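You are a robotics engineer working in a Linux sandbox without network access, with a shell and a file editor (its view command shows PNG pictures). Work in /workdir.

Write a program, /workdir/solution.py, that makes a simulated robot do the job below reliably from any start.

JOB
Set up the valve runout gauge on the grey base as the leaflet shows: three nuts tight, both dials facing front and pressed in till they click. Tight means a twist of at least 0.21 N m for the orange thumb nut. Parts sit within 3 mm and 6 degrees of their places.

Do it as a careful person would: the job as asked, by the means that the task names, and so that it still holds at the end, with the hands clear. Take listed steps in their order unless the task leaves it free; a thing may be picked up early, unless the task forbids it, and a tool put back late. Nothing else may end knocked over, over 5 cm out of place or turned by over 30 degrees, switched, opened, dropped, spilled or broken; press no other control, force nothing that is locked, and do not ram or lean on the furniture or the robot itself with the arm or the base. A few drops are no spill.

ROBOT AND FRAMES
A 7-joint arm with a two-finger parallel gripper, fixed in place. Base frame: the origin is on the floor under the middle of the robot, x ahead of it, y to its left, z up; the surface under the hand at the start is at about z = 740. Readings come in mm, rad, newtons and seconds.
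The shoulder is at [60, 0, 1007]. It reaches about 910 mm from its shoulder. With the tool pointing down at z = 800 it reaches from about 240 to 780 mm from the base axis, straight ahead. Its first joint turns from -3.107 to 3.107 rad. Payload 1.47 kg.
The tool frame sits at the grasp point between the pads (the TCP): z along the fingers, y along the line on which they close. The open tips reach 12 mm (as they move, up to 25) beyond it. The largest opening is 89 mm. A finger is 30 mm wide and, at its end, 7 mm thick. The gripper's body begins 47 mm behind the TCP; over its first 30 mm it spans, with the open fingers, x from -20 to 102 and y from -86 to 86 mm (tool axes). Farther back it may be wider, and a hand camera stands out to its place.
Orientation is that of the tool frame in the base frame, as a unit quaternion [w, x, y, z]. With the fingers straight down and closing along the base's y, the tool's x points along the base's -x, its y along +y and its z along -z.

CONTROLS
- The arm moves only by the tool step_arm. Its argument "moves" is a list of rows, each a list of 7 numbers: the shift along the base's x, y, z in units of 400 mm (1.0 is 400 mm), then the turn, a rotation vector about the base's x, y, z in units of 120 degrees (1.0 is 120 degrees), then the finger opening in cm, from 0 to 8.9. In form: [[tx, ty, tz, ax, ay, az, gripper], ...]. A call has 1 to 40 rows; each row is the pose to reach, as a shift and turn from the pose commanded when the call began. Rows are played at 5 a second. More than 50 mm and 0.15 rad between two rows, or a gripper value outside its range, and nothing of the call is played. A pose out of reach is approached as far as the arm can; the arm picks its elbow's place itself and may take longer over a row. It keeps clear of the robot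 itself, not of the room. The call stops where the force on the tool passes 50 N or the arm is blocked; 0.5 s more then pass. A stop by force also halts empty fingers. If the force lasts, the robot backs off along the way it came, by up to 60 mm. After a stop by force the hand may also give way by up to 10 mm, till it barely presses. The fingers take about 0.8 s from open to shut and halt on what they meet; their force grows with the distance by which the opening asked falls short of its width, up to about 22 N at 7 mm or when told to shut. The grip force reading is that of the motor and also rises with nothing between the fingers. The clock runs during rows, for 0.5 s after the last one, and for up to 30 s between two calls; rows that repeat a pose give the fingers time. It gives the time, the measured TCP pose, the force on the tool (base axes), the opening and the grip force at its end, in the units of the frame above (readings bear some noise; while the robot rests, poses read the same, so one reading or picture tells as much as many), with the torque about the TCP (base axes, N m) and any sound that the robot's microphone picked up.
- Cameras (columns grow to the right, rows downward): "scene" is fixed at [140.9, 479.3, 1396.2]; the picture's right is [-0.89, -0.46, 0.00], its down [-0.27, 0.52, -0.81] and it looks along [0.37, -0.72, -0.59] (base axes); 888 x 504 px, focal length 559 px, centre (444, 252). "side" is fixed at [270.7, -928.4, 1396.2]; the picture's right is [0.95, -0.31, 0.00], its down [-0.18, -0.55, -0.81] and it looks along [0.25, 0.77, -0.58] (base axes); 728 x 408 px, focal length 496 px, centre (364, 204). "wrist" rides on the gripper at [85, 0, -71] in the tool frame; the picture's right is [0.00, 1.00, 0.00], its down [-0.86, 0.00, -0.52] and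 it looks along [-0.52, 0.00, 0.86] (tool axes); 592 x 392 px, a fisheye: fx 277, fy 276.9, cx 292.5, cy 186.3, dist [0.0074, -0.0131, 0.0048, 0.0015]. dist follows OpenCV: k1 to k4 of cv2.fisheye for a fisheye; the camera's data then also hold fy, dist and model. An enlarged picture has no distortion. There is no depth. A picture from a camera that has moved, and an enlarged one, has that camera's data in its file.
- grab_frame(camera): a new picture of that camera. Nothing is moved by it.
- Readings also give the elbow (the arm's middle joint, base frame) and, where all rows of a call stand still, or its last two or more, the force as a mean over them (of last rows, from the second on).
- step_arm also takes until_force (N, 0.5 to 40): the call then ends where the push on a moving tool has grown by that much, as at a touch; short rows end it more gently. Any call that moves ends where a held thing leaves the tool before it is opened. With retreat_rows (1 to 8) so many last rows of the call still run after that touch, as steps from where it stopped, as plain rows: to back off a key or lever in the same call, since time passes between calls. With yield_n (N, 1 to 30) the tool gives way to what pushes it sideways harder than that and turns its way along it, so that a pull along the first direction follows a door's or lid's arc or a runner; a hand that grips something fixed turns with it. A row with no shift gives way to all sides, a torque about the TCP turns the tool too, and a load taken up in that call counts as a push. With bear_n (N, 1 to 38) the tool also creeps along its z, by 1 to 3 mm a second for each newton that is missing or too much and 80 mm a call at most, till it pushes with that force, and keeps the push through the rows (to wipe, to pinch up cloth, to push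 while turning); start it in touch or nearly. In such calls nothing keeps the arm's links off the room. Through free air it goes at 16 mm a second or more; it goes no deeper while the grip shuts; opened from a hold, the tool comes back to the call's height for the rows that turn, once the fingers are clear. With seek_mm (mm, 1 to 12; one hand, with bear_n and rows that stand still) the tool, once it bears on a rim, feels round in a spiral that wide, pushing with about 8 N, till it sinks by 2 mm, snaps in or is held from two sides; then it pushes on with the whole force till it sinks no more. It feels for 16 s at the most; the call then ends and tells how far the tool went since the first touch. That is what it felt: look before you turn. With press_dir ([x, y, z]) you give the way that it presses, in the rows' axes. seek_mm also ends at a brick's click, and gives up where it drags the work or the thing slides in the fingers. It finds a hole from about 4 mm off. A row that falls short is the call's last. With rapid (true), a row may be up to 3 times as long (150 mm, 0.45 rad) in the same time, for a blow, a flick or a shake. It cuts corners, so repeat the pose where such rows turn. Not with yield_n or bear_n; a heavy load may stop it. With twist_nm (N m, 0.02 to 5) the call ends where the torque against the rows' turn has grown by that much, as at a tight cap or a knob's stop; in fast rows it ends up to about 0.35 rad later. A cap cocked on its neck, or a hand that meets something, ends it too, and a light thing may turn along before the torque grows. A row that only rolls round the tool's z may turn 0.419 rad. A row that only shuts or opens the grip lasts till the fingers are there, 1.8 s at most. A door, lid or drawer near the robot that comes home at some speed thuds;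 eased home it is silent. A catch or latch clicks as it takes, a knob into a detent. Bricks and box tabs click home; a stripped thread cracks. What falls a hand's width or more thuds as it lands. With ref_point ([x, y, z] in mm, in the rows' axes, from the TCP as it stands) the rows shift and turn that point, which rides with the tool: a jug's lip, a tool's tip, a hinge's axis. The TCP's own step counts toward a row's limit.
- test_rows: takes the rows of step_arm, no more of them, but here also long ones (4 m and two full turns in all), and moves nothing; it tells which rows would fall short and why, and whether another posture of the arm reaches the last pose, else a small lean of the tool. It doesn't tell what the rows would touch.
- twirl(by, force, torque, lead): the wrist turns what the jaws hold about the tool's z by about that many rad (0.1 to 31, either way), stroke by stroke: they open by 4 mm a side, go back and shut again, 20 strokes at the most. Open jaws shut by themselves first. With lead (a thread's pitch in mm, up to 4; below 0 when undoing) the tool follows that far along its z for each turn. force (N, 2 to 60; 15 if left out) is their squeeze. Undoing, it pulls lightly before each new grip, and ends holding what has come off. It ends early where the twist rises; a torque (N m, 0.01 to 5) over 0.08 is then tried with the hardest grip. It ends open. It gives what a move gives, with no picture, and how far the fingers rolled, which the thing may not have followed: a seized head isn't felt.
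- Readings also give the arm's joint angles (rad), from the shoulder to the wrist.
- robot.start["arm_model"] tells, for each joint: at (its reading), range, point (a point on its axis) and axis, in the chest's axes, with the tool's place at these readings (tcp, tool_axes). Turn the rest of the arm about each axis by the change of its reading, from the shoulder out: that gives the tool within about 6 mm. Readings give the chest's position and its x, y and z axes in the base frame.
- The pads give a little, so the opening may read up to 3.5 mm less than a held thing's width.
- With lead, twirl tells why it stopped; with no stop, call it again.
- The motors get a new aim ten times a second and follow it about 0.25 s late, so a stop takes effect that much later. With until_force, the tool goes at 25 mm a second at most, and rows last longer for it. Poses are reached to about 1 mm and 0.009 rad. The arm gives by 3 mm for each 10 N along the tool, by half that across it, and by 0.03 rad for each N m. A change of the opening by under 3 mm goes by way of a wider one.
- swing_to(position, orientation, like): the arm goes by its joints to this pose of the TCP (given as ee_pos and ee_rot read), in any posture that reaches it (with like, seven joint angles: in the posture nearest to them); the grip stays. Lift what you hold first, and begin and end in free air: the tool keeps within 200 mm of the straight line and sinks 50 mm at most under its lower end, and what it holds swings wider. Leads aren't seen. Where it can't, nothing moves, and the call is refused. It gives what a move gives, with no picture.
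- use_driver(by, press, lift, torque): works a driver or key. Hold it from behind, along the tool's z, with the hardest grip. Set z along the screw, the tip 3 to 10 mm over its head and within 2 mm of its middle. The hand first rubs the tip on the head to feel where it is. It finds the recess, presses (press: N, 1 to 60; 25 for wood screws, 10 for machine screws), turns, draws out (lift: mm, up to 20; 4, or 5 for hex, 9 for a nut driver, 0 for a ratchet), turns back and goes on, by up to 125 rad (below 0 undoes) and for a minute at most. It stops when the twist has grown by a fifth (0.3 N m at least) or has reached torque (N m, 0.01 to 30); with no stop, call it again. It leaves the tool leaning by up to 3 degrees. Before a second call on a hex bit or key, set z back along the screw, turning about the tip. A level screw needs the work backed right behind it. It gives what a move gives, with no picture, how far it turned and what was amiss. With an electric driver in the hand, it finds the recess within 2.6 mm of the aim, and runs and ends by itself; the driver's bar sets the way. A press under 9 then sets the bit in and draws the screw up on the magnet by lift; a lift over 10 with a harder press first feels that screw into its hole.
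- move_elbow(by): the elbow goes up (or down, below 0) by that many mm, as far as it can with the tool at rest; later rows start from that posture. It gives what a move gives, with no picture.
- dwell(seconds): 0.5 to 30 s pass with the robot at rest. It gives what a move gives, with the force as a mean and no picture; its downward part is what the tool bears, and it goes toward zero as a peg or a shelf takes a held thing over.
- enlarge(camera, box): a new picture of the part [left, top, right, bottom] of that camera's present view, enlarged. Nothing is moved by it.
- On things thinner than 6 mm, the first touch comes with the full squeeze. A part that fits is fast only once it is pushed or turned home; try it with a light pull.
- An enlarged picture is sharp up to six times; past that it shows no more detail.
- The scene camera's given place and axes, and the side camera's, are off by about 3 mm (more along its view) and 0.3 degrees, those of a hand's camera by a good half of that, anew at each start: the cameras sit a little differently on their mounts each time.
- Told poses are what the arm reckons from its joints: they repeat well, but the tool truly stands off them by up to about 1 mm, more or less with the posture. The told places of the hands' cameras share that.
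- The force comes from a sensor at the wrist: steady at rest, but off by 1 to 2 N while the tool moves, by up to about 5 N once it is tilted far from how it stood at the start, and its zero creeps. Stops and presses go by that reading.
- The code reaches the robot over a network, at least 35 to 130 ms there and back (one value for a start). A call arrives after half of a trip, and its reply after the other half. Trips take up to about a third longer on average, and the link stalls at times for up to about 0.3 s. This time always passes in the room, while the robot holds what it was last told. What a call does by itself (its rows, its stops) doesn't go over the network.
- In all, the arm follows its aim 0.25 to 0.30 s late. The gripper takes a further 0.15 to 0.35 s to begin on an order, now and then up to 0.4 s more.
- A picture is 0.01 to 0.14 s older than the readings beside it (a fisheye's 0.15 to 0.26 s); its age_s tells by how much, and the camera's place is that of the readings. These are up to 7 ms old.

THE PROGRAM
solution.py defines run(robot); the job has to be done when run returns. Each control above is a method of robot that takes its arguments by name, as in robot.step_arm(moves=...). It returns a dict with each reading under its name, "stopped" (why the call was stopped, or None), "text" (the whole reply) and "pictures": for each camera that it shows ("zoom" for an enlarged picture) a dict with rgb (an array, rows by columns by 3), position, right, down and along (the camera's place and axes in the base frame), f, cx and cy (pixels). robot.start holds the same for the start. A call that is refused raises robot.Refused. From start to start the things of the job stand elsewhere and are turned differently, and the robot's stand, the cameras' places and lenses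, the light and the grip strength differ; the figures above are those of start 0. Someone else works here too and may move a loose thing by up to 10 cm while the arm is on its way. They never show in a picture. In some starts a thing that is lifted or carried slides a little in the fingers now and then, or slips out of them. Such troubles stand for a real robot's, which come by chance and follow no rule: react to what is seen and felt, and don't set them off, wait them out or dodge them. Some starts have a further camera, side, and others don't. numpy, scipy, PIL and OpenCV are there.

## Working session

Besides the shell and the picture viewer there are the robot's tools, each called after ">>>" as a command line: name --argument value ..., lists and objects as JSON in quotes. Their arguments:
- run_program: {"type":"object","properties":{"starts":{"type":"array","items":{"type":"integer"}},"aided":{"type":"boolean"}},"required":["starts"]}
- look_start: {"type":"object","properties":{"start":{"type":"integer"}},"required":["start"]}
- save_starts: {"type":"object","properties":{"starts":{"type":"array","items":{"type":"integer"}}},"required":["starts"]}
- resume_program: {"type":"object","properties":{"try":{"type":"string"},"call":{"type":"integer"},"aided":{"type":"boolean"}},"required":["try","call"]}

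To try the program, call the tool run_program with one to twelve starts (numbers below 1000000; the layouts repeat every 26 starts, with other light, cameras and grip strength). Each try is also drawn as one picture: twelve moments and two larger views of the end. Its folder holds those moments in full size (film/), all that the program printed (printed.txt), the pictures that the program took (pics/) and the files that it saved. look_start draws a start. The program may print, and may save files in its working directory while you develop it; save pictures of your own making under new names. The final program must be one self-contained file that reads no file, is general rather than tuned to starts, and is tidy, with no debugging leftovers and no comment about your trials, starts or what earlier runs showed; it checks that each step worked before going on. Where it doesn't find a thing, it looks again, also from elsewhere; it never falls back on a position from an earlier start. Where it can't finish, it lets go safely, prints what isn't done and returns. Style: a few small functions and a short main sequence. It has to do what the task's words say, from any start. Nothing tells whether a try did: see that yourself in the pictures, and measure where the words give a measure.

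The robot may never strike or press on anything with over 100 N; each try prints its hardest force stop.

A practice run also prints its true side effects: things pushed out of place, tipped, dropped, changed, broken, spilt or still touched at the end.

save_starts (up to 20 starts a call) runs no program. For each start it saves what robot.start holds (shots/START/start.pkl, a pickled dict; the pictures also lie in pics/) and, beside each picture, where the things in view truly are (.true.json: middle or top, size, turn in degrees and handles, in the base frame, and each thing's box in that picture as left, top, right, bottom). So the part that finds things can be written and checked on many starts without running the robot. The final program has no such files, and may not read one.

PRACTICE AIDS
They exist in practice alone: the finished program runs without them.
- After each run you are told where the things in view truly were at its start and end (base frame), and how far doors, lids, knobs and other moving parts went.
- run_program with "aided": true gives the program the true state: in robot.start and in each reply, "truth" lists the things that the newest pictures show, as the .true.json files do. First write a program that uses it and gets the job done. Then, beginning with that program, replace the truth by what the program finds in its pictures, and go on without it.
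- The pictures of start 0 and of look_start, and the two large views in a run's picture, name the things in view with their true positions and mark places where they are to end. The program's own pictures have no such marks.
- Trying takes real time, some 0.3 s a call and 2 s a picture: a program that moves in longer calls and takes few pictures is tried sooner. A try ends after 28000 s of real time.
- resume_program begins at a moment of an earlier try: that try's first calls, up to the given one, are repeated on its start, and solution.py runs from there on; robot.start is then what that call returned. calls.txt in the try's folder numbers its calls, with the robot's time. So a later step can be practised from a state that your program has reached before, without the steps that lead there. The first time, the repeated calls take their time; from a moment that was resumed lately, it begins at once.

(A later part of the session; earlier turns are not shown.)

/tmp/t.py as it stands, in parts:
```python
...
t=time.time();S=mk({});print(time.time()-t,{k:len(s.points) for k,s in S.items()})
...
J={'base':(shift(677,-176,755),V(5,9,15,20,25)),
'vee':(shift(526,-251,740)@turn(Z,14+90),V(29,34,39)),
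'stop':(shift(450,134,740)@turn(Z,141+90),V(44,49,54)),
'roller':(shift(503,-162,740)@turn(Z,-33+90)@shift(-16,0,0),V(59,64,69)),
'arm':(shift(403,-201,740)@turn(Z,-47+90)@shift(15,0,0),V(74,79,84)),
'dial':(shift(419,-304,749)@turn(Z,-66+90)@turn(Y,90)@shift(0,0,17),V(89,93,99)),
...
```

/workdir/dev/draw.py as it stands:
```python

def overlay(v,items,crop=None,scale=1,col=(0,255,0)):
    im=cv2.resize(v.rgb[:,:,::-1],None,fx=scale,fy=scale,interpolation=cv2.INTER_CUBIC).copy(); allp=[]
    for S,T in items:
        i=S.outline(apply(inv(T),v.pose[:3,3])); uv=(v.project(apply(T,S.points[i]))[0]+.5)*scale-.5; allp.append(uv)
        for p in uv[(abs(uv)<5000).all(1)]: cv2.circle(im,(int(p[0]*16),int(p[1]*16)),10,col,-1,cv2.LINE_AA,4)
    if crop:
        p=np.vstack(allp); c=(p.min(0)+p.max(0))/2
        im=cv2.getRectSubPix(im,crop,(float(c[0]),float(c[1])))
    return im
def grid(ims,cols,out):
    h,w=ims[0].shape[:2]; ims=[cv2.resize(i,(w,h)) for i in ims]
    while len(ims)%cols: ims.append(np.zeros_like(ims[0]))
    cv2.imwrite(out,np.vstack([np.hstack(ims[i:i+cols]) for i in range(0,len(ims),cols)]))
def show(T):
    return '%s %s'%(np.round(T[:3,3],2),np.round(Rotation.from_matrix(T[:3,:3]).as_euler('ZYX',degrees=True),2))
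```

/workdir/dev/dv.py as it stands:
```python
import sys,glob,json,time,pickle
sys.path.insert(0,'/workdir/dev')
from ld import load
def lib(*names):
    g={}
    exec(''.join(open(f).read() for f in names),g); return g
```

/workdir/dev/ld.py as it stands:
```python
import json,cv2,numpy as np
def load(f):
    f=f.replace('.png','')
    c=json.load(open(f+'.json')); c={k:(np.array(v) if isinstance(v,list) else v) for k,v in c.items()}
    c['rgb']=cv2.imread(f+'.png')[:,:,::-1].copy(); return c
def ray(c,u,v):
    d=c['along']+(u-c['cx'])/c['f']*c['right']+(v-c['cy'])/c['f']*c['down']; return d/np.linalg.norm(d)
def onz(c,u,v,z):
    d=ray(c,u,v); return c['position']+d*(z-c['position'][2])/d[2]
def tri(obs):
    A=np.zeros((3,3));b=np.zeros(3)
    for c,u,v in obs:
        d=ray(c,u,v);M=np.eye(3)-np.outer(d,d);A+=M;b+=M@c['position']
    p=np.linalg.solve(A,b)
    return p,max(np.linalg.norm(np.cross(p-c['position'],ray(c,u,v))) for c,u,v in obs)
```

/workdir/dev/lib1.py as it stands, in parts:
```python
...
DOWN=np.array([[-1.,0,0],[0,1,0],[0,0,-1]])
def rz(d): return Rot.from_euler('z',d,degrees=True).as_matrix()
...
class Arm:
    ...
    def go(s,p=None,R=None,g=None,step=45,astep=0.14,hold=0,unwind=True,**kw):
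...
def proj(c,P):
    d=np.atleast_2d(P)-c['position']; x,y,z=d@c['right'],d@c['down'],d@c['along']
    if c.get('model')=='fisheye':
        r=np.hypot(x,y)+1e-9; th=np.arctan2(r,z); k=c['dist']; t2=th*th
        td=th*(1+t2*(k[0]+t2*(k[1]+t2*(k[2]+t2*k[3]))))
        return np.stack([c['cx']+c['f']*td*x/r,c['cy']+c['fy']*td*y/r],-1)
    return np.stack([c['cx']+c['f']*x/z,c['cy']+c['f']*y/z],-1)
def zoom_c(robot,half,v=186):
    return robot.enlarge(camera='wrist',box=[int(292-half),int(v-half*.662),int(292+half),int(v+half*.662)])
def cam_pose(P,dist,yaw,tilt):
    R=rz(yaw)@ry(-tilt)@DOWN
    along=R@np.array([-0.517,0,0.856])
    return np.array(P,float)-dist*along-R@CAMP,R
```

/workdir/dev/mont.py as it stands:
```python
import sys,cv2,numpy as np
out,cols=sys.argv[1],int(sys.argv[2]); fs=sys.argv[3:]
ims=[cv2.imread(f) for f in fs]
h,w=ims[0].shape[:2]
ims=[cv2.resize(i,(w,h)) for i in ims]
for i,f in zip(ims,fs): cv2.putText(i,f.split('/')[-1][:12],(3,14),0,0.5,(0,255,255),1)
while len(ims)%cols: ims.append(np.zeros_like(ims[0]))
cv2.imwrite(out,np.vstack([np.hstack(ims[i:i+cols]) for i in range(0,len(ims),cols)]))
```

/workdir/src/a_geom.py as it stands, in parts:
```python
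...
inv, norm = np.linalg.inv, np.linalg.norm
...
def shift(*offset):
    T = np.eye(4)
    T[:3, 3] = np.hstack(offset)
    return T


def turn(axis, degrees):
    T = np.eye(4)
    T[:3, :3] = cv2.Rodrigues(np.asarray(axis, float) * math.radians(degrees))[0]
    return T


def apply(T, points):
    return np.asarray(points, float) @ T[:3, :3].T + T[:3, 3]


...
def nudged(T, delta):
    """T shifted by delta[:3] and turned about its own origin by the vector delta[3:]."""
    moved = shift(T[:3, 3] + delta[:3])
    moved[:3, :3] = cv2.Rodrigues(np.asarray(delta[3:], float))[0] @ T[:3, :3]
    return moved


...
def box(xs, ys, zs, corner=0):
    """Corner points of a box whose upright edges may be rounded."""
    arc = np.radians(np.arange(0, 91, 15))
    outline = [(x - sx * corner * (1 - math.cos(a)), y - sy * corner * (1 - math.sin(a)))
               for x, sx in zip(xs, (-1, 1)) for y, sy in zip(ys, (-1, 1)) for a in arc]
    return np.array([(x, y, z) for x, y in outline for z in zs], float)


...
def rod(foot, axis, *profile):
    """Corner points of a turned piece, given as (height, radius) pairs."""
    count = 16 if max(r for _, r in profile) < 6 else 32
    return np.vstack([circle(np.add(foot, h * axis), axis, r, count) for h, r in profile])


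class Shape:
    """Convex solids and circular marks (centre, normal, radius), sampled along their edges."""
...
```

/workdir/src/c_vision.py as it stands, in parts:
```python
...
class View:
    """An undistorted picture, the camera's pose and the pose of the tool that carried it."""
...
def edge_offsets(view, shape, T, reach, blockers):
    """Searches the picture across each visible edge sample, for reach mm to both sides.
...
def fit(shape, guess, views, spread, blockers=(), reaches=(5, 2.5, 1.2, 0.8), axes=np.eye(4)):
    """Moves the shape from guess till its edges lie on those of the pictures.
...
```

```bash
cd /workdir; cat > /tmp/t2.py <<'E'
exec(open('/tmp/t.py').read().split('ims=[]')[0])
from scipy.optimize import least_squares
np.set_printoptions(precision=2,suppress=True)
obs={}
for k in ('vee','arm','stop','holder'):
    T,vs=J[k]; T1,s=fit(S[k],T,vs,(5,5,5,3,3,5))
    obs[k]=(T1,[(v.told,inv(v.told)@fit(S[k],T1,[v],(5,5,5,.3,.3,.3),reaches=(2,1,.8))[0]) for v in vs])
def res(x):
    E=nudged(np.eye(4),x[:6]); r=[x[:3]/3,x[3:6]/.004]
    for i,(k,(T1,o)) in enumerate(obs.items()):
        p=T1[:3,3]+x[6+3*i:9+3*i]
        r+= [(apply(c@E@t,[0,0,0])-p)/.4 for c,t in o]+[[(p[2]-740)/.5]]
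    return np.concatenate(r)
s=least_squares(res,np.zeros(18)); print(s.x[:3],np.degrees(s.x[3:6]),s.cost)
E=nudged(np.eye(4),s.x[:6])
for k,(T,vs) in J.items():
    for v in vs: v.pose=v.told@E
ims=[]
for k,(T,vs) in J.items():
    T1,s=fit(S[k],T,vs,(5,5,5,.3,.3,5)); print(k,show(T1),round(s,2))
    Ts=[]
    for v in vs:
        T2,s=fit(S[k],T1,[v],(1,1,.3,.1,.1,.1),reaches=(2,1,.8),axes=v.pose); Ts.append(T2)
        ims.append((k,overlay(v,[(S[k],T2)],crop=(590,330) if k!='base' else None,scale=1.15 if k!='base' else 1.5)))
    if k in('base','roller','dial','stop'):
        for v,T2 in zip(vs,Ts): v.pose=T1@inv(T2)@v.pose
        for c in S[k].corners:
            s1=Shape([c],spacing=1); T3,s=fit(s1,T1,vs,(3,3,3,.001,.001,.001),reaches=(2.5,1.5,1,.8))
            print('    ',s1.centre,c[:,2].max(),(inv(T1)@T3)[:3,3],round(s,2))
grid([i for k,i in ims if k in('vee','stop','roller','arm')],3,'/tmp/b.png')
grid([i for k,i in ims if k in('dial','holder','valve')],3,'/tmp/c.png')
np.save('/tmp/E0.npy',E)
E
python3 /tmp/t2.py 2>&1 | grep -v Gimbal
```

```text
0.30260205268859863 {'base': 4370, 'vee': 160, 'stop': 284, 'roller': 634, 'arm': 412, 'nut': 272, 'brass': 752, 'dial': 912, 'holder': 844, 'valve': 1104}
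[ 0.33  0.82 -4.35] [-0.03 -0.1  -0.04] 30.59042161455546
base [ 677.83 -175.66  756.19] [-0.06 -0.03  0.4 ] 0.87
     [  2. -35.  -8.] 0.0 [ 0.92  0.18 -0.8 ] 0.97
     [-53.   -23.    15.35] 30.7 [-1.15  0.12  0.01] 0.91
     [-15.   0.   6.] 12.0 [-0.52 -0.13 -0.08] 0.94
     [-15. -80.   6.] 12.0 [-0.49 -0.47  0.36] 0.89
     [ -15. -115.    6.] 12.0 [-0.53 -0.55  0.71] 0.9
     [15.  0.  6.] 12.0 [-0.3  -0.15 -0.16] 0.93
     [ 15. -80.   6.] 12.0 [-0.28 -0.5   0.42] 0.92
     [  15. -115.    6.] 12.0 [-0.45 -0.51  0.8 ] 0.87
     [-63.   -23.    36.85] 43.0 [-0.79 -0.16  1.25] 0.87
     [-46.   -23.    44.85] 59.0 [-0.74  0.09  0.22] 0.83
     [48. 27. 45.] 90.0 [-0.4   0.2   1.48] 0.89
     [69.  27.  40.5] 81.0 [-0.28  0.14  1.91] 0.82
     [ 48. -53.  38.] 76.0 [-0.34 -0.92  1.49] 0.91
     [ 69.  -53.   33.5] 67.0 [-0.18 -1.    1.26] 0.91
     [ -68.   -125.      0.75] 1.5 [0.11 0.06 0.92] 1.0
     [-68.    55.     0.75] 1.5 [ 0.09  1.   -0.21] 0.99
     [  72.   -125.      0.75] 1.5 [0.82 0.13 0.34] 0.99
     [72.   55.    0.75] 1.5 [ 0.57  0.89 -0.63] 0.9
vee [ 525.53 -251.63  740.1 ] [103.8   -0.06  -0.03] 0.96
stop [449.39 133.88 740.14] [-129.27    0.04    0.16] 0.91
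     [ 0.  0. 19.] 38.0 [-0.02  0.02  0.06] 0.88
     [ 0.   0.  26.7] 31.66714107829214 [ 0.09  0.01 -0.28] 0.63
roller [ 493.71 -175.73  741.85] [56.79  0.25  0.07] 0.83
     [-6.  0.  8.] 16.0 [-0.1  -0.05 -0.17] 0.8
     [32.    7.75 10.5 ] 16.0 [-0.77 -0.44 -0.46] 0.92
     [32.   -7.75 10.5 ] 16.0 [-0.18  0.08 -1.07] 0.82
     [46.  0. 11.] 21.982310514466626 [ 0.44  0.13 -2.23] 0.75
arm [ 413.44 -191.    740.44] [43.4   0.07 -0.01] 1.0
dial [ 433.07 -297.61  748.76] [-137.3    89.89 -160.9 ] 0.82
     [-7.  0.  0.] 20.966229163981744 [ 0.48 -0.04  0.07] 0.93
     [2. 0. 0.] 19.967837299030233 [-1.56 -0.39  0.4 ] 0.84
     [  0.    0.  -21.5] -18.0 [ 1.15  0.58 -0.46] 0.65
     [  0.    0.  -37.5] -25.0 [-0.24  0.11 -0.32] 0.73
     [  0.   0. -56.] -50.0 [-0.23  0.09  0.9 ] 0.8
     [ 0.   0.  23.5] 28.0 [ 0.09 -0.7   1.17] 0.73
nut [ 618.33 -441.26  739.81] [-0.69 -0.03  0.01] 0.99
brass [ 576.83 -369.44  740.38] [ 0.63 -0.04  0.04] 0.97
holder [ 497.37 -424.93  740.17] [89.95 -0.01 -0.05] 0.94
valve [735.46  -7.96 762.67] [-6.74  0.01  0.26] 0.7
```

View /tmp/b.png

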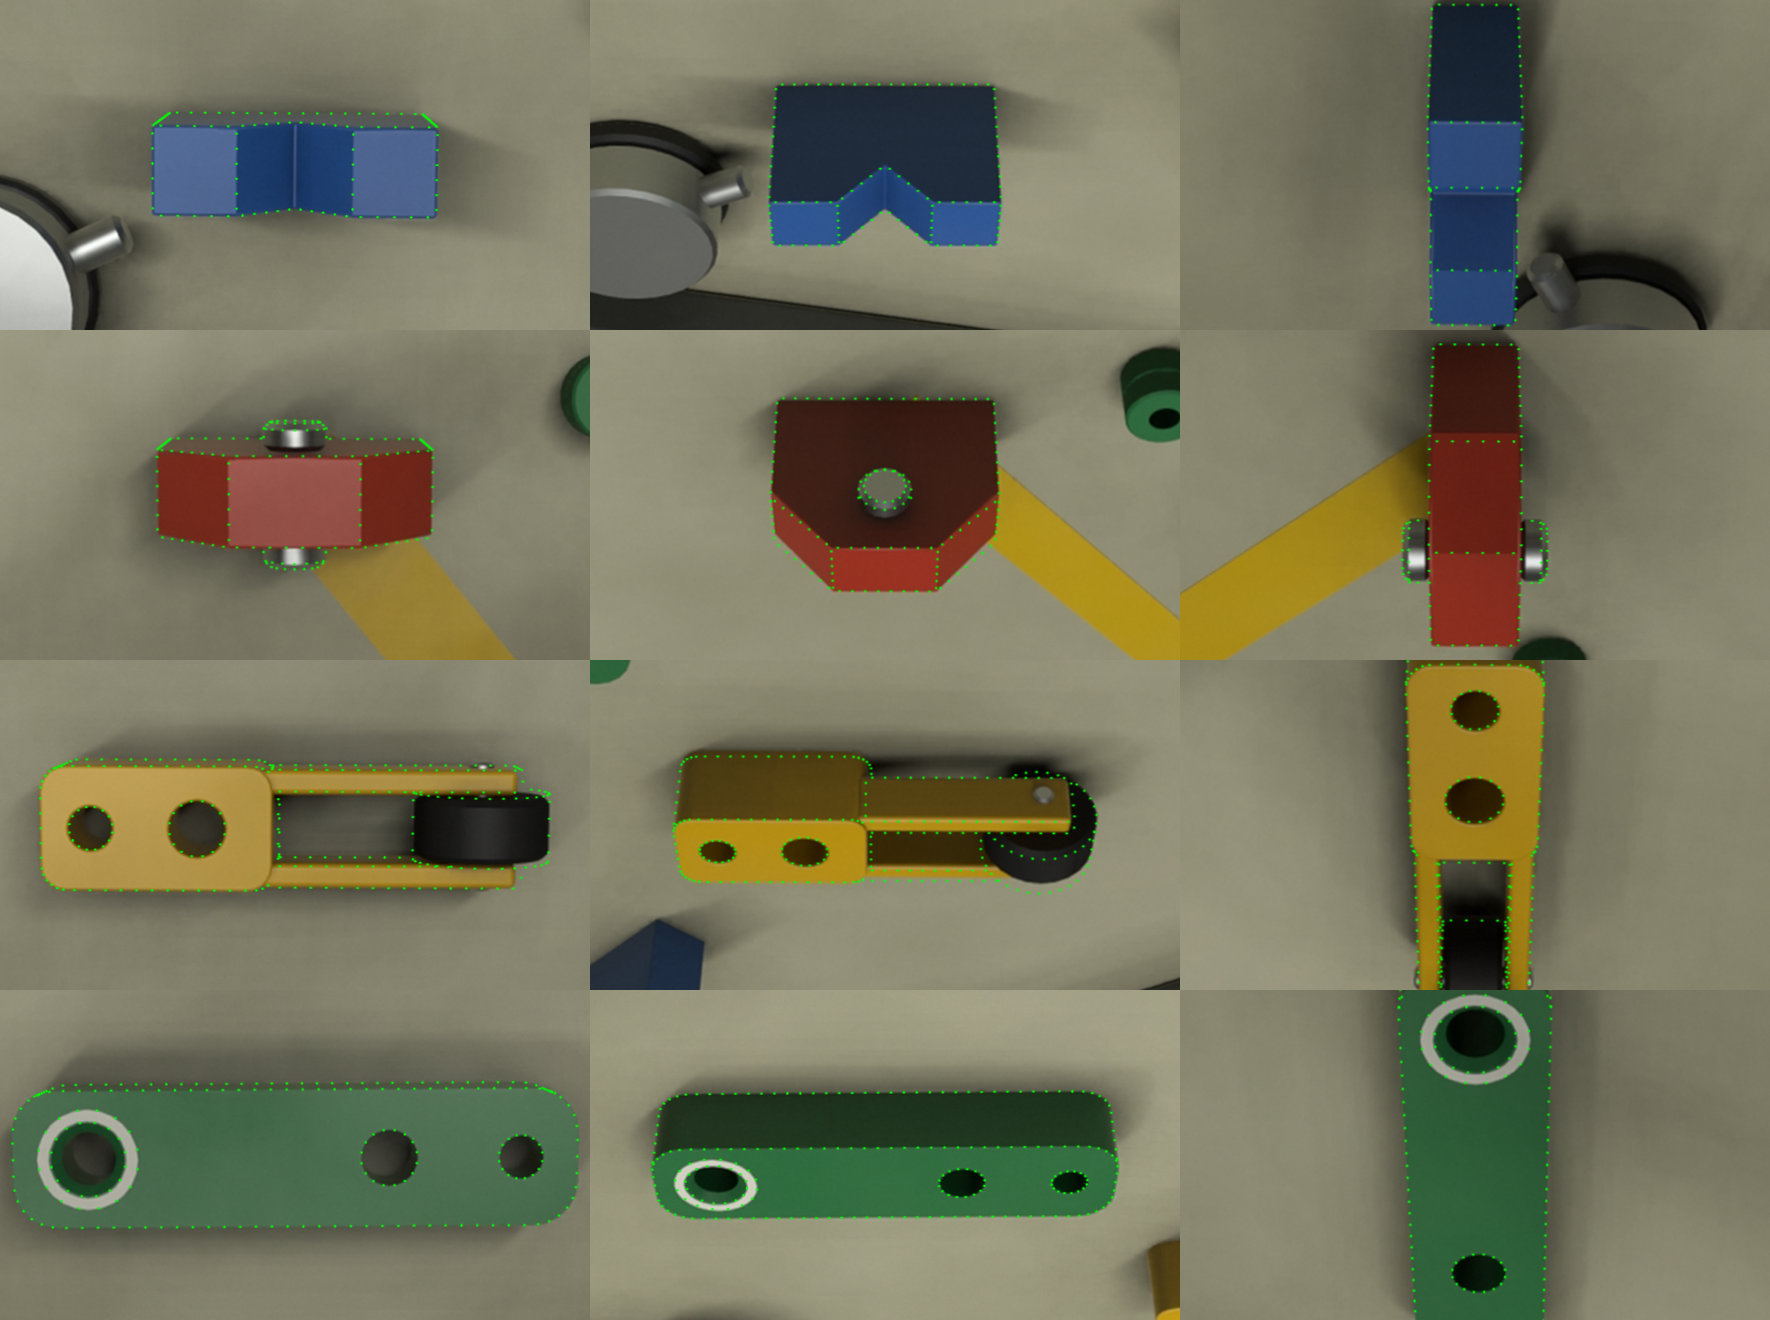

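View /tmp/c.png

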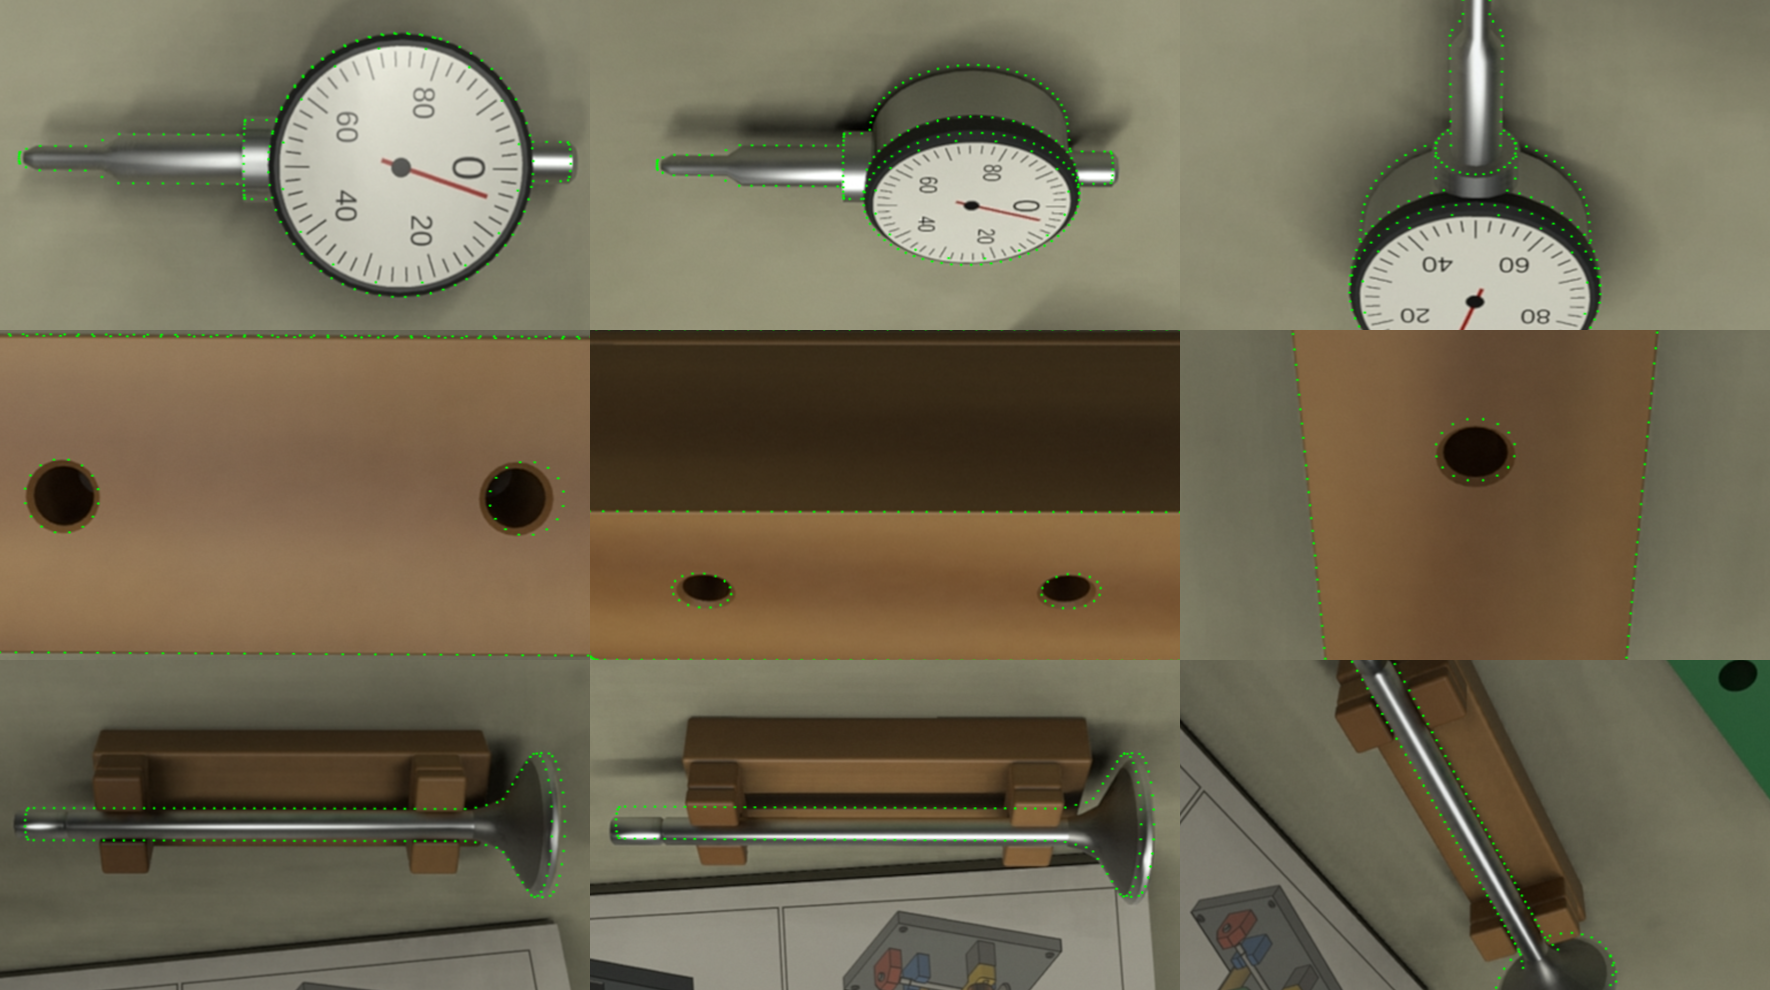

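```bash
cd /workdir; cat dev/lib1.py > solution.py; cat >> solution.py <<'E'
def run(robot):
    import builtins
    a=Arm(robot)
    c=robot.start['pictures']['scene']
    P=c['position']+620*c['along']
    def shot(half=150):
        u,v=proj(c,a.p-60*a.R[:,2])[0]; robot.enlarge(camera='scene',box=[int(u-half),int(v-half*.9),int(u+half),int(v+half*.9)])
        print('POSE',a.last['ee_pos'],a.last['ee_rot'],a.last['finger_gap'])
    z=c['down']; x=c['along']; R=np.column_stack([x,np.cross(z,x),z]); R=Rot.from_matrix(R).as_matrix()
    a.go(P,R,hold=3); shot(110)
    for g in (5.0,2.0):
        a.go(g=g,hold=6); shot(110)
    a.go(P,R@rz(90),hold=3); shot()
    a.go(g=8.9,hold=5)
    def view(P,d,yaw,tilt,halves):
        p,R=cam_pose(P,d,yaw,tilt)
        a.go([p[0],p[1],max(p[2],940)],R); a.go(p,R,hold=4)
        for h in halves: zoom_c(robot,h)
        a.go([p[0],p[1],max(p[2],940)],R)
    a.go([500,-200,1000],DOWN)
    for P,d,yaw,tilt in (([690,-200,790],250,0,0),([690,-200,790],250,-60,0),([690,-200,790],250,60,0),([690,-200,790],250,-10,30),([690,-200,790],260,-90,20),([690,-200,790],260,90,20),([690,-200,790],250,-10,-12)):
        view(P,d,yaw,tilt,[120])
        for u,v in ((232,140),(352,140),(232,240),(352,240)): robot.enlarge(camera='wrist',box=[u-62,v-62,u+62,v+62])
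    view([735,-9,765],230,-7,-10,[85]); view([735,-9,765],240,-7,40,[85])
E
```

```text
(no output)
```

>>> run_program --starts '[0]'

```text
start 0: the program ran to its end; ended at 95 s after 75 calls; force stops 0; side effects: none; picture: runs/006_start0/film.png
truly, at the start (base frame, mm): blue vee block middle [526.0, -251.0, 755.0], turned 14.0 degrees; blue vee block middle [597.0, 39.0, 755.0], turned -56.0 degrees; red end stop middle [450.0, 134.0, 759.0], turned 141.0 degrees; master valve middle [735.0, -9.0, 765.0], turned -97.0 degrees; yellow roller arm middle [503.0, -162.0, 751.0], turned -33.0 degrees; tall black spacer middle [828.0, -417.0, 773.0], turned 65.0 degrees; green dial arm middle [403.0, -201.0, 747.0], turned -47.0 degrees; short brass spacer middle [578.0, -369.0, 766.0], turned 35.0 degrees; green dial arm middle [660.0, 3.0, 747.0], turned -173.0 degrees; dial indicator middle [573.0, -311.0, 749.0], turned -142.0 degrees; dial indicator middle [419.0, -304.0, 749.0], turned -66.0 degrees; orange thumb nut middle [737.0, -376.0, 748.0], turned -145.0 degrees; orange thumb nut middle [619.0, -441.0, 748.0], turned 99.0 degrees; orange thumb nut middle [631.0, -538.0, 748.0], turned 80.0 degrees
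truly, at the end (base frame, mm): blue vee block middle [526.0, -251.0, 755.0], turned 14.0 degrees; blue vee block middle [597.0, 39.0, 755.0], turned -56.0 degrees; red end stop middle [450.0, 134.0, 759.0], turned 141.0 degrees; master valve middle [735.0, -9.0, 765.0], turned -97.0 degrees; yellow roller arm middle [503.0, -162.0, 751.0], turned -33.0 degrees; tall black spacer middle [828.0, -417.0, 773.0], turned 65.0 degrees; green dial arm middle [403.0, -201.0, 747.0], turned -47.0 degrees; short brass spacer middle [578.0, -369.0, 766.0], turned 35.0 degrees; green dial arm middle [660.0, 3.0, 747.0], turned -173.0 degrees; dial indicator middle [573.0, -311.0, 749.0], turned -142.0 degrees; dial indicator middle [419.0, -304.0, 749.0], turned -66.0 degrees; orange thumb nut middle [737.0, -376.0, 748.0], turned -145.0 degrees; orange thumb nut middle [619.0, -441.0, 748.0], turned 99.0 degrees; orange thumb nut middle [631.0, -538.0, 748.0], turned 80.0 degrees; valve rest middle [735.0, -6.0, 753.0], turned -97.0 degrees; black pivot thumb nut middle [588.0, 182.0, 747.0], turned 90.0 degrees
53  0.534  1.314 -0.686  1.325 -1.335] w [577.79  -1.69] None [0.2, -0.1, -0.4] 88.9
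go [ 690.  -101.7  915.5] err [-0.1   0.12  0.58] [ 0.05 -0.12 -0.23] q [-0.403  0.668  0.522  1.354 -0.696  1.278 -1.302] w [571.39  -1.67] None [-0.1, 0.0, -0.1] 88.9
go [ 690.  -101.7  940. ] err [0.3  0.12 0.3 ] [-0.03 -0.04 -0.24] q [-0.393  0.654  0.524  1.307 -0.681  1.332 -1.332] w [577.79  -1.69] None [-0.1, -0.3, 0.6] 88.9
go [ 690.  -298.3  940. ] err [-1.6000e+00  1.4668e+02 -1.0000e-01] [2.7000e-01 7.0000e-02 1.3325e+02] q [-0.155  1.159  0.194  0.314 -0.452  1.901 -0.911] w [685.68   1.12] None [0.0, -0.2, -0.1] 88.9
go [ 690.  -298.3  915.5] err [ -2.9  146.38  22.88] [ 9.0000e-02 -1.3000e-01  1.3186e+02] q [-0.155  1.159  0.173  0.318 -0.428  1.899 -0.89 ] w [679.79   1.11] None [0.1, -0.1, 0.1] 88.9
go [ 690.  -298.3  940. ] err [ -4.2  144.98  -1.2 ] [-3.0000e-02  1.0000e-02  1.3026e+02] q [-0.168  1.117  0.171  0.391 -0.415  1.873 -0.855] w [685.68   1.12] None [0.3, -0.1, 0.2] 88.9
go [ 676.7 -197.6  940. ] err [-0.55  0.95 -1.2 ] [ 1.01 -0.73  7.01] q [-0.234  1.105 -0.305  0.403  0.23   1.847  2.833] w [652.46   3.01] None [-0.1, -0.1, -0.3] 88.9
go [ 676.7 -197.6  939.1] err [-2.85  1.45 -0.48] [-0.02 -0.13  0.08] q [-0.246  1.134 -0.312  0.344  0.246  1.88   2.957] w [652.2    3.01] None [0.1, 0.1, 0.1] 88.9
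go [ 676.7 -197.6  940. ] err [-2.85  1.45 -1.4 ] [-0.02 -0.13  0.08] q [-0.246  1.136 -0.312  0.344  0.246  1.88   2.957] w [652.46   3.01] None [0.0, 0.1, 0.2] 88.9
go [723.5  -7.6 940. ] err [-13.15 -32.31  -1.5 ] [-10.98   1.6  -62.14] q [-0.082  1.082  0.077  0.435 -0.056  1.806 -1.965] w [659.17  -3.03] None [0.2, 0.0, 0.0] 88.9
go [723.5  -7.6 894.9] err [ 0.55 -0.41  0.44] [-0.04  0.01 -0.02] q [-0.065  1.121  0.175  0.496 -0.133  1.703 -2.997] w [647.64  -3.03] None [0.0, 0.2, -0.2] 88.9
go [723.5  -7.6 940. ] err [ -0.45  -0.11 -30.1 ] [ 0.15 -0.47 -0.15] q [-0.058  1.138  0.173  0.421 -0.129  1.754 -3.002] w [659.17  -3.03] None [-0.1, -0.1, 0.0] 88.9
go [619.5   5.2 940. ] err [-0.31 -0.38  0.5 ] [-0.2   0.06 -0.15] q [-0.119  0.052  0.051  2.349 -0.768  0.059 -2.335] w [351.79  -2.95] None [0.4, 0.1, -0.2] 88.9
go [619.5   5.2 842.9] err [-0.01 -0.08  0.13] [-0.14 -0.06 -0.  ] q [-0.035  0.33  -0.077  2.11  -2.065 -0.007 -1.049] w [344.58  -2.92] None [0.0, 0.0, -0.2] 88.9
go [619.5   5.2 940. ] err [-0.51  0.12 -0.3 ] [0.19 0.03 0.11] q [-0.126  0.054  0.059  2.354 -0.73   0.051 -2.37 ] w [351.79  -2.95] None [0.0, 0.1, -0.3] 88.9
```

```bash
cd /workdir; grep POSE runs/006*/printed.txt; ls runs/006*/pics | grep zoom.png | tr '\n' ' '; python3 dev/mont.py /tmp/a.png 2 $(ls runs/006*/pics/*zoom.png | head -4)
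```

```text
POSE [372.5, 35.4, 1030.6] [-0.161, 0.813, -0.493, -0.265] 88.9
POSE [372.5, 35.4, 1030.6] [-0.162, 0.813, -0.494, -0.264] 49.9
POSE [372.5, 35.4, 1030.6] [-0.162, 0.813, -0.494, -0.264] 20.0
POSE [373.5, 36.2, 1029.8] [-0.071, -0.228, 0.922, 0.305] 20.0
002_zoom.png 005_zoom.png 007_zoom.png 010_zoom.png 016_zoom.png 018_zoom.png 019_zoom.png 020_zoom.png 021_zoom.png 025_zoom.png 027_zoom.png 028_zoom.png 029_zoom.png 030_zoom.png 034_zoom.png 036_zoom.png 037_zoom.png 038_zoom.png 039_zoom.png 043_zoom.png 045_zoom.png 046_zoom.png 047_zoom.png 048_zoom.png 052_zoom.png 054_zoom.png 055_zoom.png 056_zoom.png 057_zoom.png 061_zoom.png 063_zoom.png 064_zoom.png 065_zoom.png 066_zoom.png 070_zoom.png 072_zoom.png 073_zoom.png 074_zoom.png 075_zoom.png 080_zoom.png 085_zoom.png 
```

View /tmp/a.png

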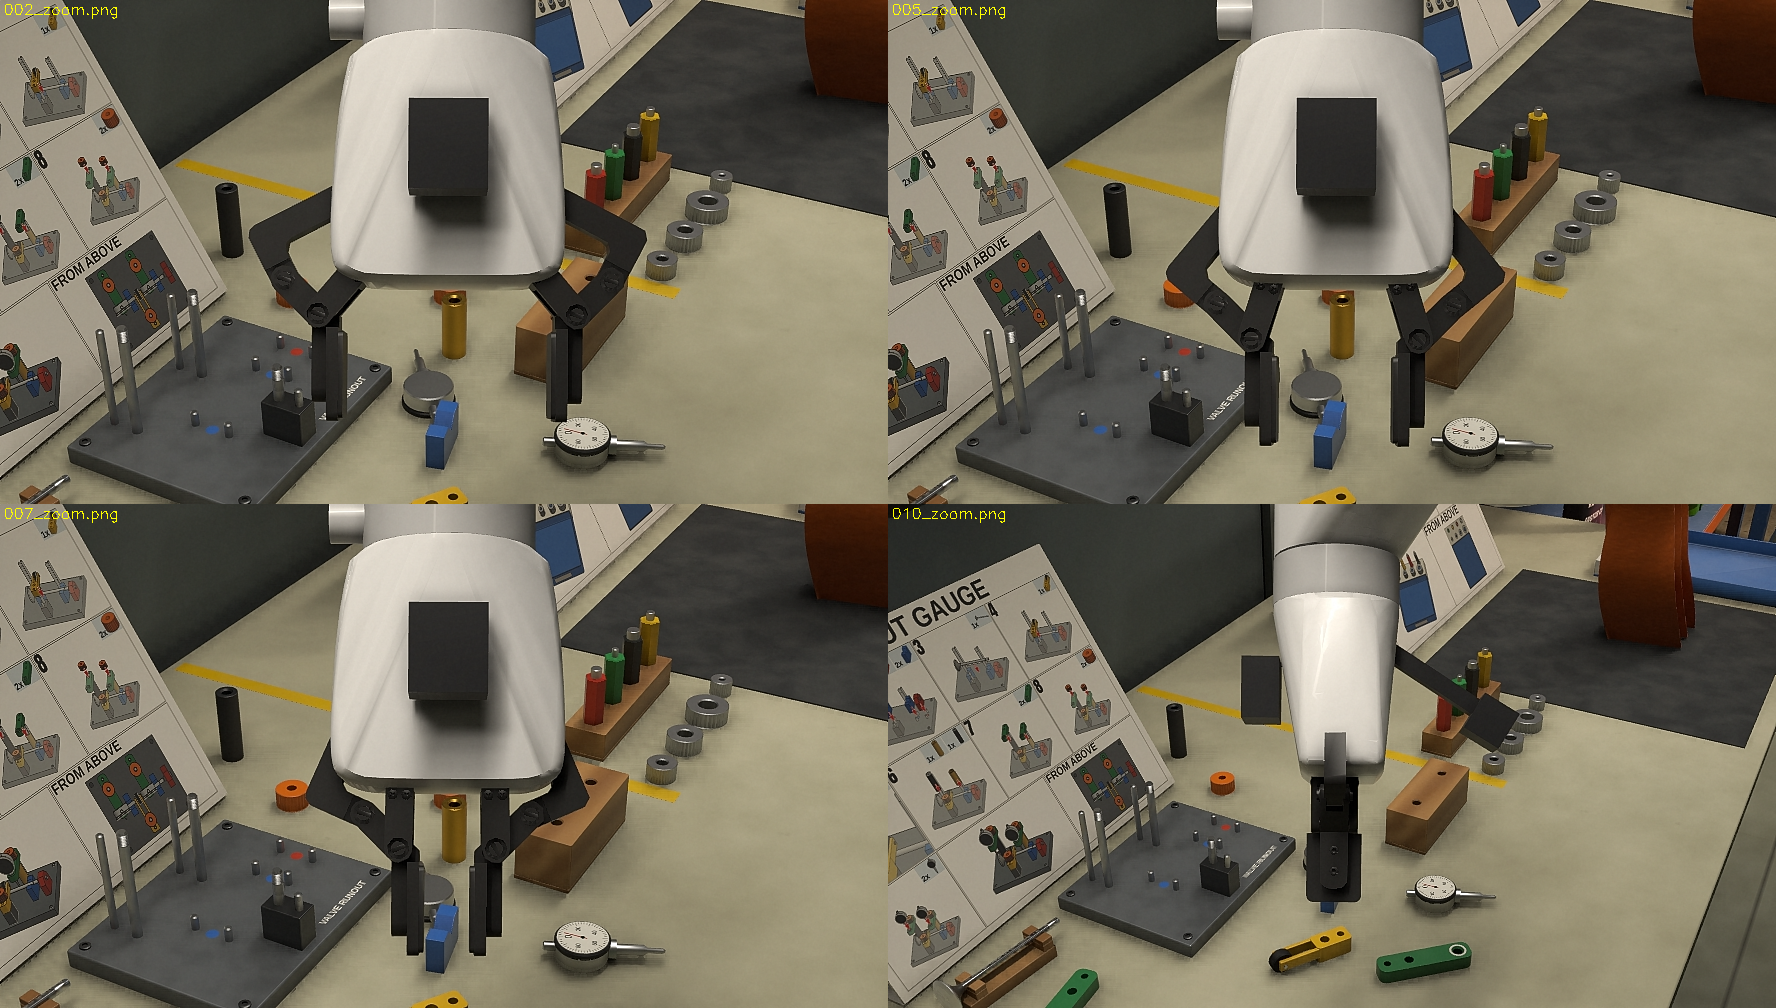

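```bash
cd /workdir; cat > /tmp/t3.py <<'E'
import sys; sys.path.insert(0,'/workdir/dev')
from ld import *
from scipy.spatial.transform import Rotation as Rot
np.set_printoptions(precision=1,suppress=True)
D='/workdir/runs/006_start0/pics/%03d_zoom'
def tool(p,q): return np.array(p),Rot.from_quat([q[1],q[2],q[3],q[0]]).as_matrix()
A=tool([372.5, 35.4, 1030.6],[-0.162, 0.813, -0.494, -0.264]);B=tool([373.5, 36.2, 1029.8],[-0.071, -0.228, 0.922, 0.305])
def pt(n,T,ax,val,u,v):
    c=load(D%n); o=T[1].T@(c['position']-T[0]); d=T[1].T@ray(c,u,v); return o+d*(val-o[ax])/d[ax]
def L(n,T,ax,ox,oy,pts):
    for k,(val,u,v) in pts.items(): print(n,k,pt(n,T,ax,val,u-ox,v-oy))
L(2,A,0,0,0,dict(tipin=(-15,343,421),tipin2=(-15,550,421),tipout=(-15,326,421),padtop=(-15,340,333),fingout=(-6,312,400),fingtop=(-6,312,326),knuck=(-6,271,283),elbow=(-5,249,232),link=(-5,331,187),bodybot=(0,365,289),body=(0,331,270),bodyR=(0,565,270),bodytop=(0,350,58),boxl=(-50,408,98),boxr=(-50,488,188),neck=(0,363,20)))
L(5,A,0,888,0,dict(tipin=(-15,1278,445),fingout=(-6,1245,426),fingtop=(-6,1243,350),knuck=(-6,1200,312),elbow=(-5,1166,275),link=(-5,1219,210)))
L(7,A,0,0,504,dict(tipin=(-15,423,955),fingout=(-6,392,935),fingtop=(-6,390,860),knuck=(-6,345,822),elbow=(-5,308,803),link=(-5,331,742)))
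L(10,B,1,888,504,dict(padl=(15,1306,901),padr=(15,1361,901),padtop=(15,1306,833),fl=(25,1321,880),fr=(25,1346,880),kl=(20,1311,790),kr=(20,1358,790),bodybl=(0,1302,775),bodybr=(0,1384,775),bodytl=(0,1274,598),bodytr=(0,1398,598),boxbl=(15,1242,722),boxtl=(15,1241,656),boxr=(15,1280,656),cam1=(15,1463,723),cam2=(15,1497,751),cam3=(15,1521,722),cam4=(15,1487,696),br=(5,1396,646),br2=(5,1394,668)))
E
python3 /tmp/t3.py
cat > dev/opt.py <<'E'
def soft(S,T,v,sig=.3):
    f=edge_offsets(v,S,T,1.2,())
    if not f: return 0,1e-9
    m,o,s,w,px=f; wd=np.maximum(sig,1.2*px)[:,None]
    return w@(s*np.exp(-.5*(o/wd)**2)).max(1),w.sum()
def optimise(make,p,T,vs,steps=(1,.5,.25,.1),spread=(1,1,1,.3,.3,.3),fixed=()):
    p=dict(p); S=make(**p); Ts=[T]*len(vs)
    for st in steps:
      for rep in range(2):
        Ts=[fit(S,t,[v],spread,reaches=(1.5,.8),axes=v.pose)[0] for t,v in zip(Ts,vs)]
        def sc(q):
            s=make(**q); r=np.sum([soft(s,t,v,max(.3,st*.6)) for t,v in zip(Ts,vs)],0); return r[0]/r[1]
        best=sc(p)
        for k in p:
            if k in fixed: continue
            for d in (st,-st):
                moved=False
                while True:
                    q=dict(p); q[k]=round(p[k]+d,2); s=sc(q)
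                    if s>best+1e-4: best,p,moved=s,q,True
                    else: break
                if moved: break
        S=make(**p)
    print(round(best,3),p); return S,Ts
E
cat > /tmp/t4.py <<'E'
exec(open('/tmp/t.py').read().split('ims=[]')[0]); exec(open('dev/opt.py').read())
E=nudged(np.eye(4),np.array([.3,.6,-3.6,0,-.001,0]))
for k,(T,vs) in J.items():
    for v in vs: v.pose=v.told@E
D='/workdir/runs/006_start0/pics/%03d_zoom'
def V(*ns): return [View(load(D%n),None,E) for n in ns]
def roller(h=18,x0=-25,x1=12,f0=6,f1=9.5,fz0=5,fz1=17,fx=51,rw=5.5,rx=46,r1=4.75,r2=3.75,p=-17,c=4):
    return Shape([box((x0,x1),(-10,10),(0,h),c),box((x1-1,fx),(f0,f1),(fz0,fz1)),box((x1-1,fx),(-f1,-f0),(fz0,fz1)),rod((rx,0,11),Y,(-rw,11),(rw,11))],[((0,0,h),Z,r1),((p,0,h),Z,r2)],1.5)
dfl=lambda f:dict(zip(f.__code__.co_varnames,f.__defaults__))
ims=[]
s,Ts=optimise(roller,dfl(roller),shift(493.7,-175.7,740)@turn(Z,56.8),J['roller'][1],spread=(1,1,.3,.1,.1,.1)); ims+=[overlay(v,[(s,t)],(590,250),1.15) for t,v in zip(Ts,J['roller'][1])]
def dial(f=-9,b=-5,rb=21,r=20,k=8.5,cz=-25,cr=6.5,s=-47,s2=-51,pr=2,top=28.5,tr=3,face=19.3,sx=0):
    return Shape([rod((0,0,0),X,(f,rb-.7),(f+.7,rb),(b,rb)),rod((0,0,0),X,(b,r),(k,r)),rod((sx,0,0),Z,(cz,cr),(-18,cr)),rod((sx,0,0),Z,(s2,pr),(s,4),(cz,4)),rod((sx,0,0),Z,(top-90,1),(top-88,pr),(s2,pr)),rod((sx,0,0),Z,(19,tr),(top,tr))],[((f,0,0),-X,face)],1.5)
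T=fit(dial(),J['dial'][0],J['dial'][1],(5,5,1,.3,.3,5))[0]
s,Ts=optimise(dial,dfl(dial),T,J['dial'][1],spread=(1,1,.3,.1,.1,.1),fixed=('f',)); ims+=[overlay(v,[(s,t)],(590,250),1.15) for t,v in zip(Ts,J['dial'][1])]
def valve(r=3.5,a=44,b=52,rb=5,c=60,d=63.5,e=65,re=17):
    return Shape([rod((0,0,0),Y,(-65,r),(a,r)),rod((0,0,0),Y,(a,r),(b,rb)),rod((0,0,0),Y,(b,rb),(c,15),(d-1,18),(d,18),(e,re))],(),1.5)
vs=J['valve'][1]+V(80,85)
T=fit(valve(),shift(735,-9,765)@turn(Z,-7),vs,(1,1,.5,.3,.3,1),reaches=(1.5,1))[0]; print(show(T))
s,Ts=optimise(valve,dfl(valve),T,vs,spread=(.3,.3,.3,.1,.1,.1)); ims+=[overlay(v,[(s,t)],(590,250),1.15) for t,v in zip(Ts,vs)][-3:]
grid(ims,3,'/tmp/b.png')
E
python3 /tmp/t4.py 2>&1 | grep -v Gimbal
```

```text
2 tipin [-15.  -43.5  12.8]
2 tipin2 [-15.   44.5  12.4]
2 tipout [-15.  -50.7  12.8]
2 padtop [-15.  -44.9 -24.6]
2 fingout [ -6.  -57.5   4. ]
2 fingtop [ -6.  -57.7 -27.9]
2 knuck [ -6.  -75.4 -46.4]
2 elbow [ -5.  -85.2 -68.5]
2 link [ -5.  -49.8 -88. ]
2 bodybot [  0.  -35.2 -44.4]
2 body [  0.  -50.1 -52.6]
2 bodyR [  0.   51.8 -53.1]
2 bodytop [   0.   -42.2 -144.9]
2 boxl [ -50.   -15.5 -117.4]
2 boxr [-50.   16.7 -81.5]
2 neck [   0.   -36.6 -161.5]
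5 tipin [-15.  -23.4  22.9]
5 fingout [ -6.  -38.1  15.1]
5 fingtop [ -6.  -39.1 -17.6]
5 knuck [ -6.  -57.7 -34. ]
5 elbow [ -5.  -72.6 -49.9]
5 link [ -5.  -49.8 -78.1]
7 tipin [-15.   -9.4  25.4]
7 fingout [ -6.  -22.9  17.2]
7 fingtop [ -6.  -24.  -15.1]
7 knuck [ -6.  -43.4 -31.4]
7 elbow [ -5.  -59.5 -39.6]
7 link [ -5.  -49.7 -66. ]
10 padl [-15.4  15.   25.3]
10 padr [16.5 15.  25.1]
10 padtop [-15.7  15.  -14.1]
10 fl [-6.7 25.  12.9]
10 fr [ 7.5 25.  12.8]
10 kl [-12.9  20.  -38.7]
10 kr [ 14.2  20.  -38.9]
10 bodybl [-18.6   0.  -49. ]
10 bodybr [ 30.1   0.  -49.3]
10 bodytl [ -36.     0.  -154.2]
10 bodytr [  37.8    0.  -154.8]
10 boxbl [-53.2  15.  -78.2]
10 boxtl [ -54.1   15.  -116.6]
10 boxr [ -31.5   15.  -116.7]
10 cam1 [ 75.   15.  -78.6]
10 cam2 [ 94.9  15.  -62.5]
10 cam3 [108.7  15.  -79.4]
10 cam4 [ 88.9  15.  -94.4]
10 br [  36.5    5.  -125.1]
10 br2 [  35.4    5.  -112.1]
0.25142383575439453 {'base': 4370, 'vee': 160, 'stop': 284, 'roller': 634, 'arm': 412, 'nut': 272, 'brass': 752, 'dial': 912, 'holder': 844, 'valve': 1104}
0.684 {'h': 17.9, 'x0': -24.9, 'x1': 11.9, 'f0': 5.65, 'f1': 9.15, 'fz0': 6.75, 'fz1': 17, 'fx': 51.1, 'rw': 4.85, 'rx': 46.1, 'r1': 4.5, 'r2': 3.5, 'p': -17.1, 'c': 4.4}
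0.621 {'f': -9, 'b': -5.05, 'rb': 20.9, 'r': 19.2, 'k': 8.1, 'cz': -25.1, 'cr': 7.0, 's': -44.75, 's2': -48.4, 'pr': 2, 'top': 29.0, 'tr': 2.95, 'face': 19.3, 'sx': 0}
[734.29  -8.47 764.97] [-6.74 -0.01  0.21]
0.605 {'r': 3.5, 'a': 47.5, 'b': 55.1, 'rb': 6.35, 'c': 61, 'd': 63.6, 'e': 65, 're': 17}
```

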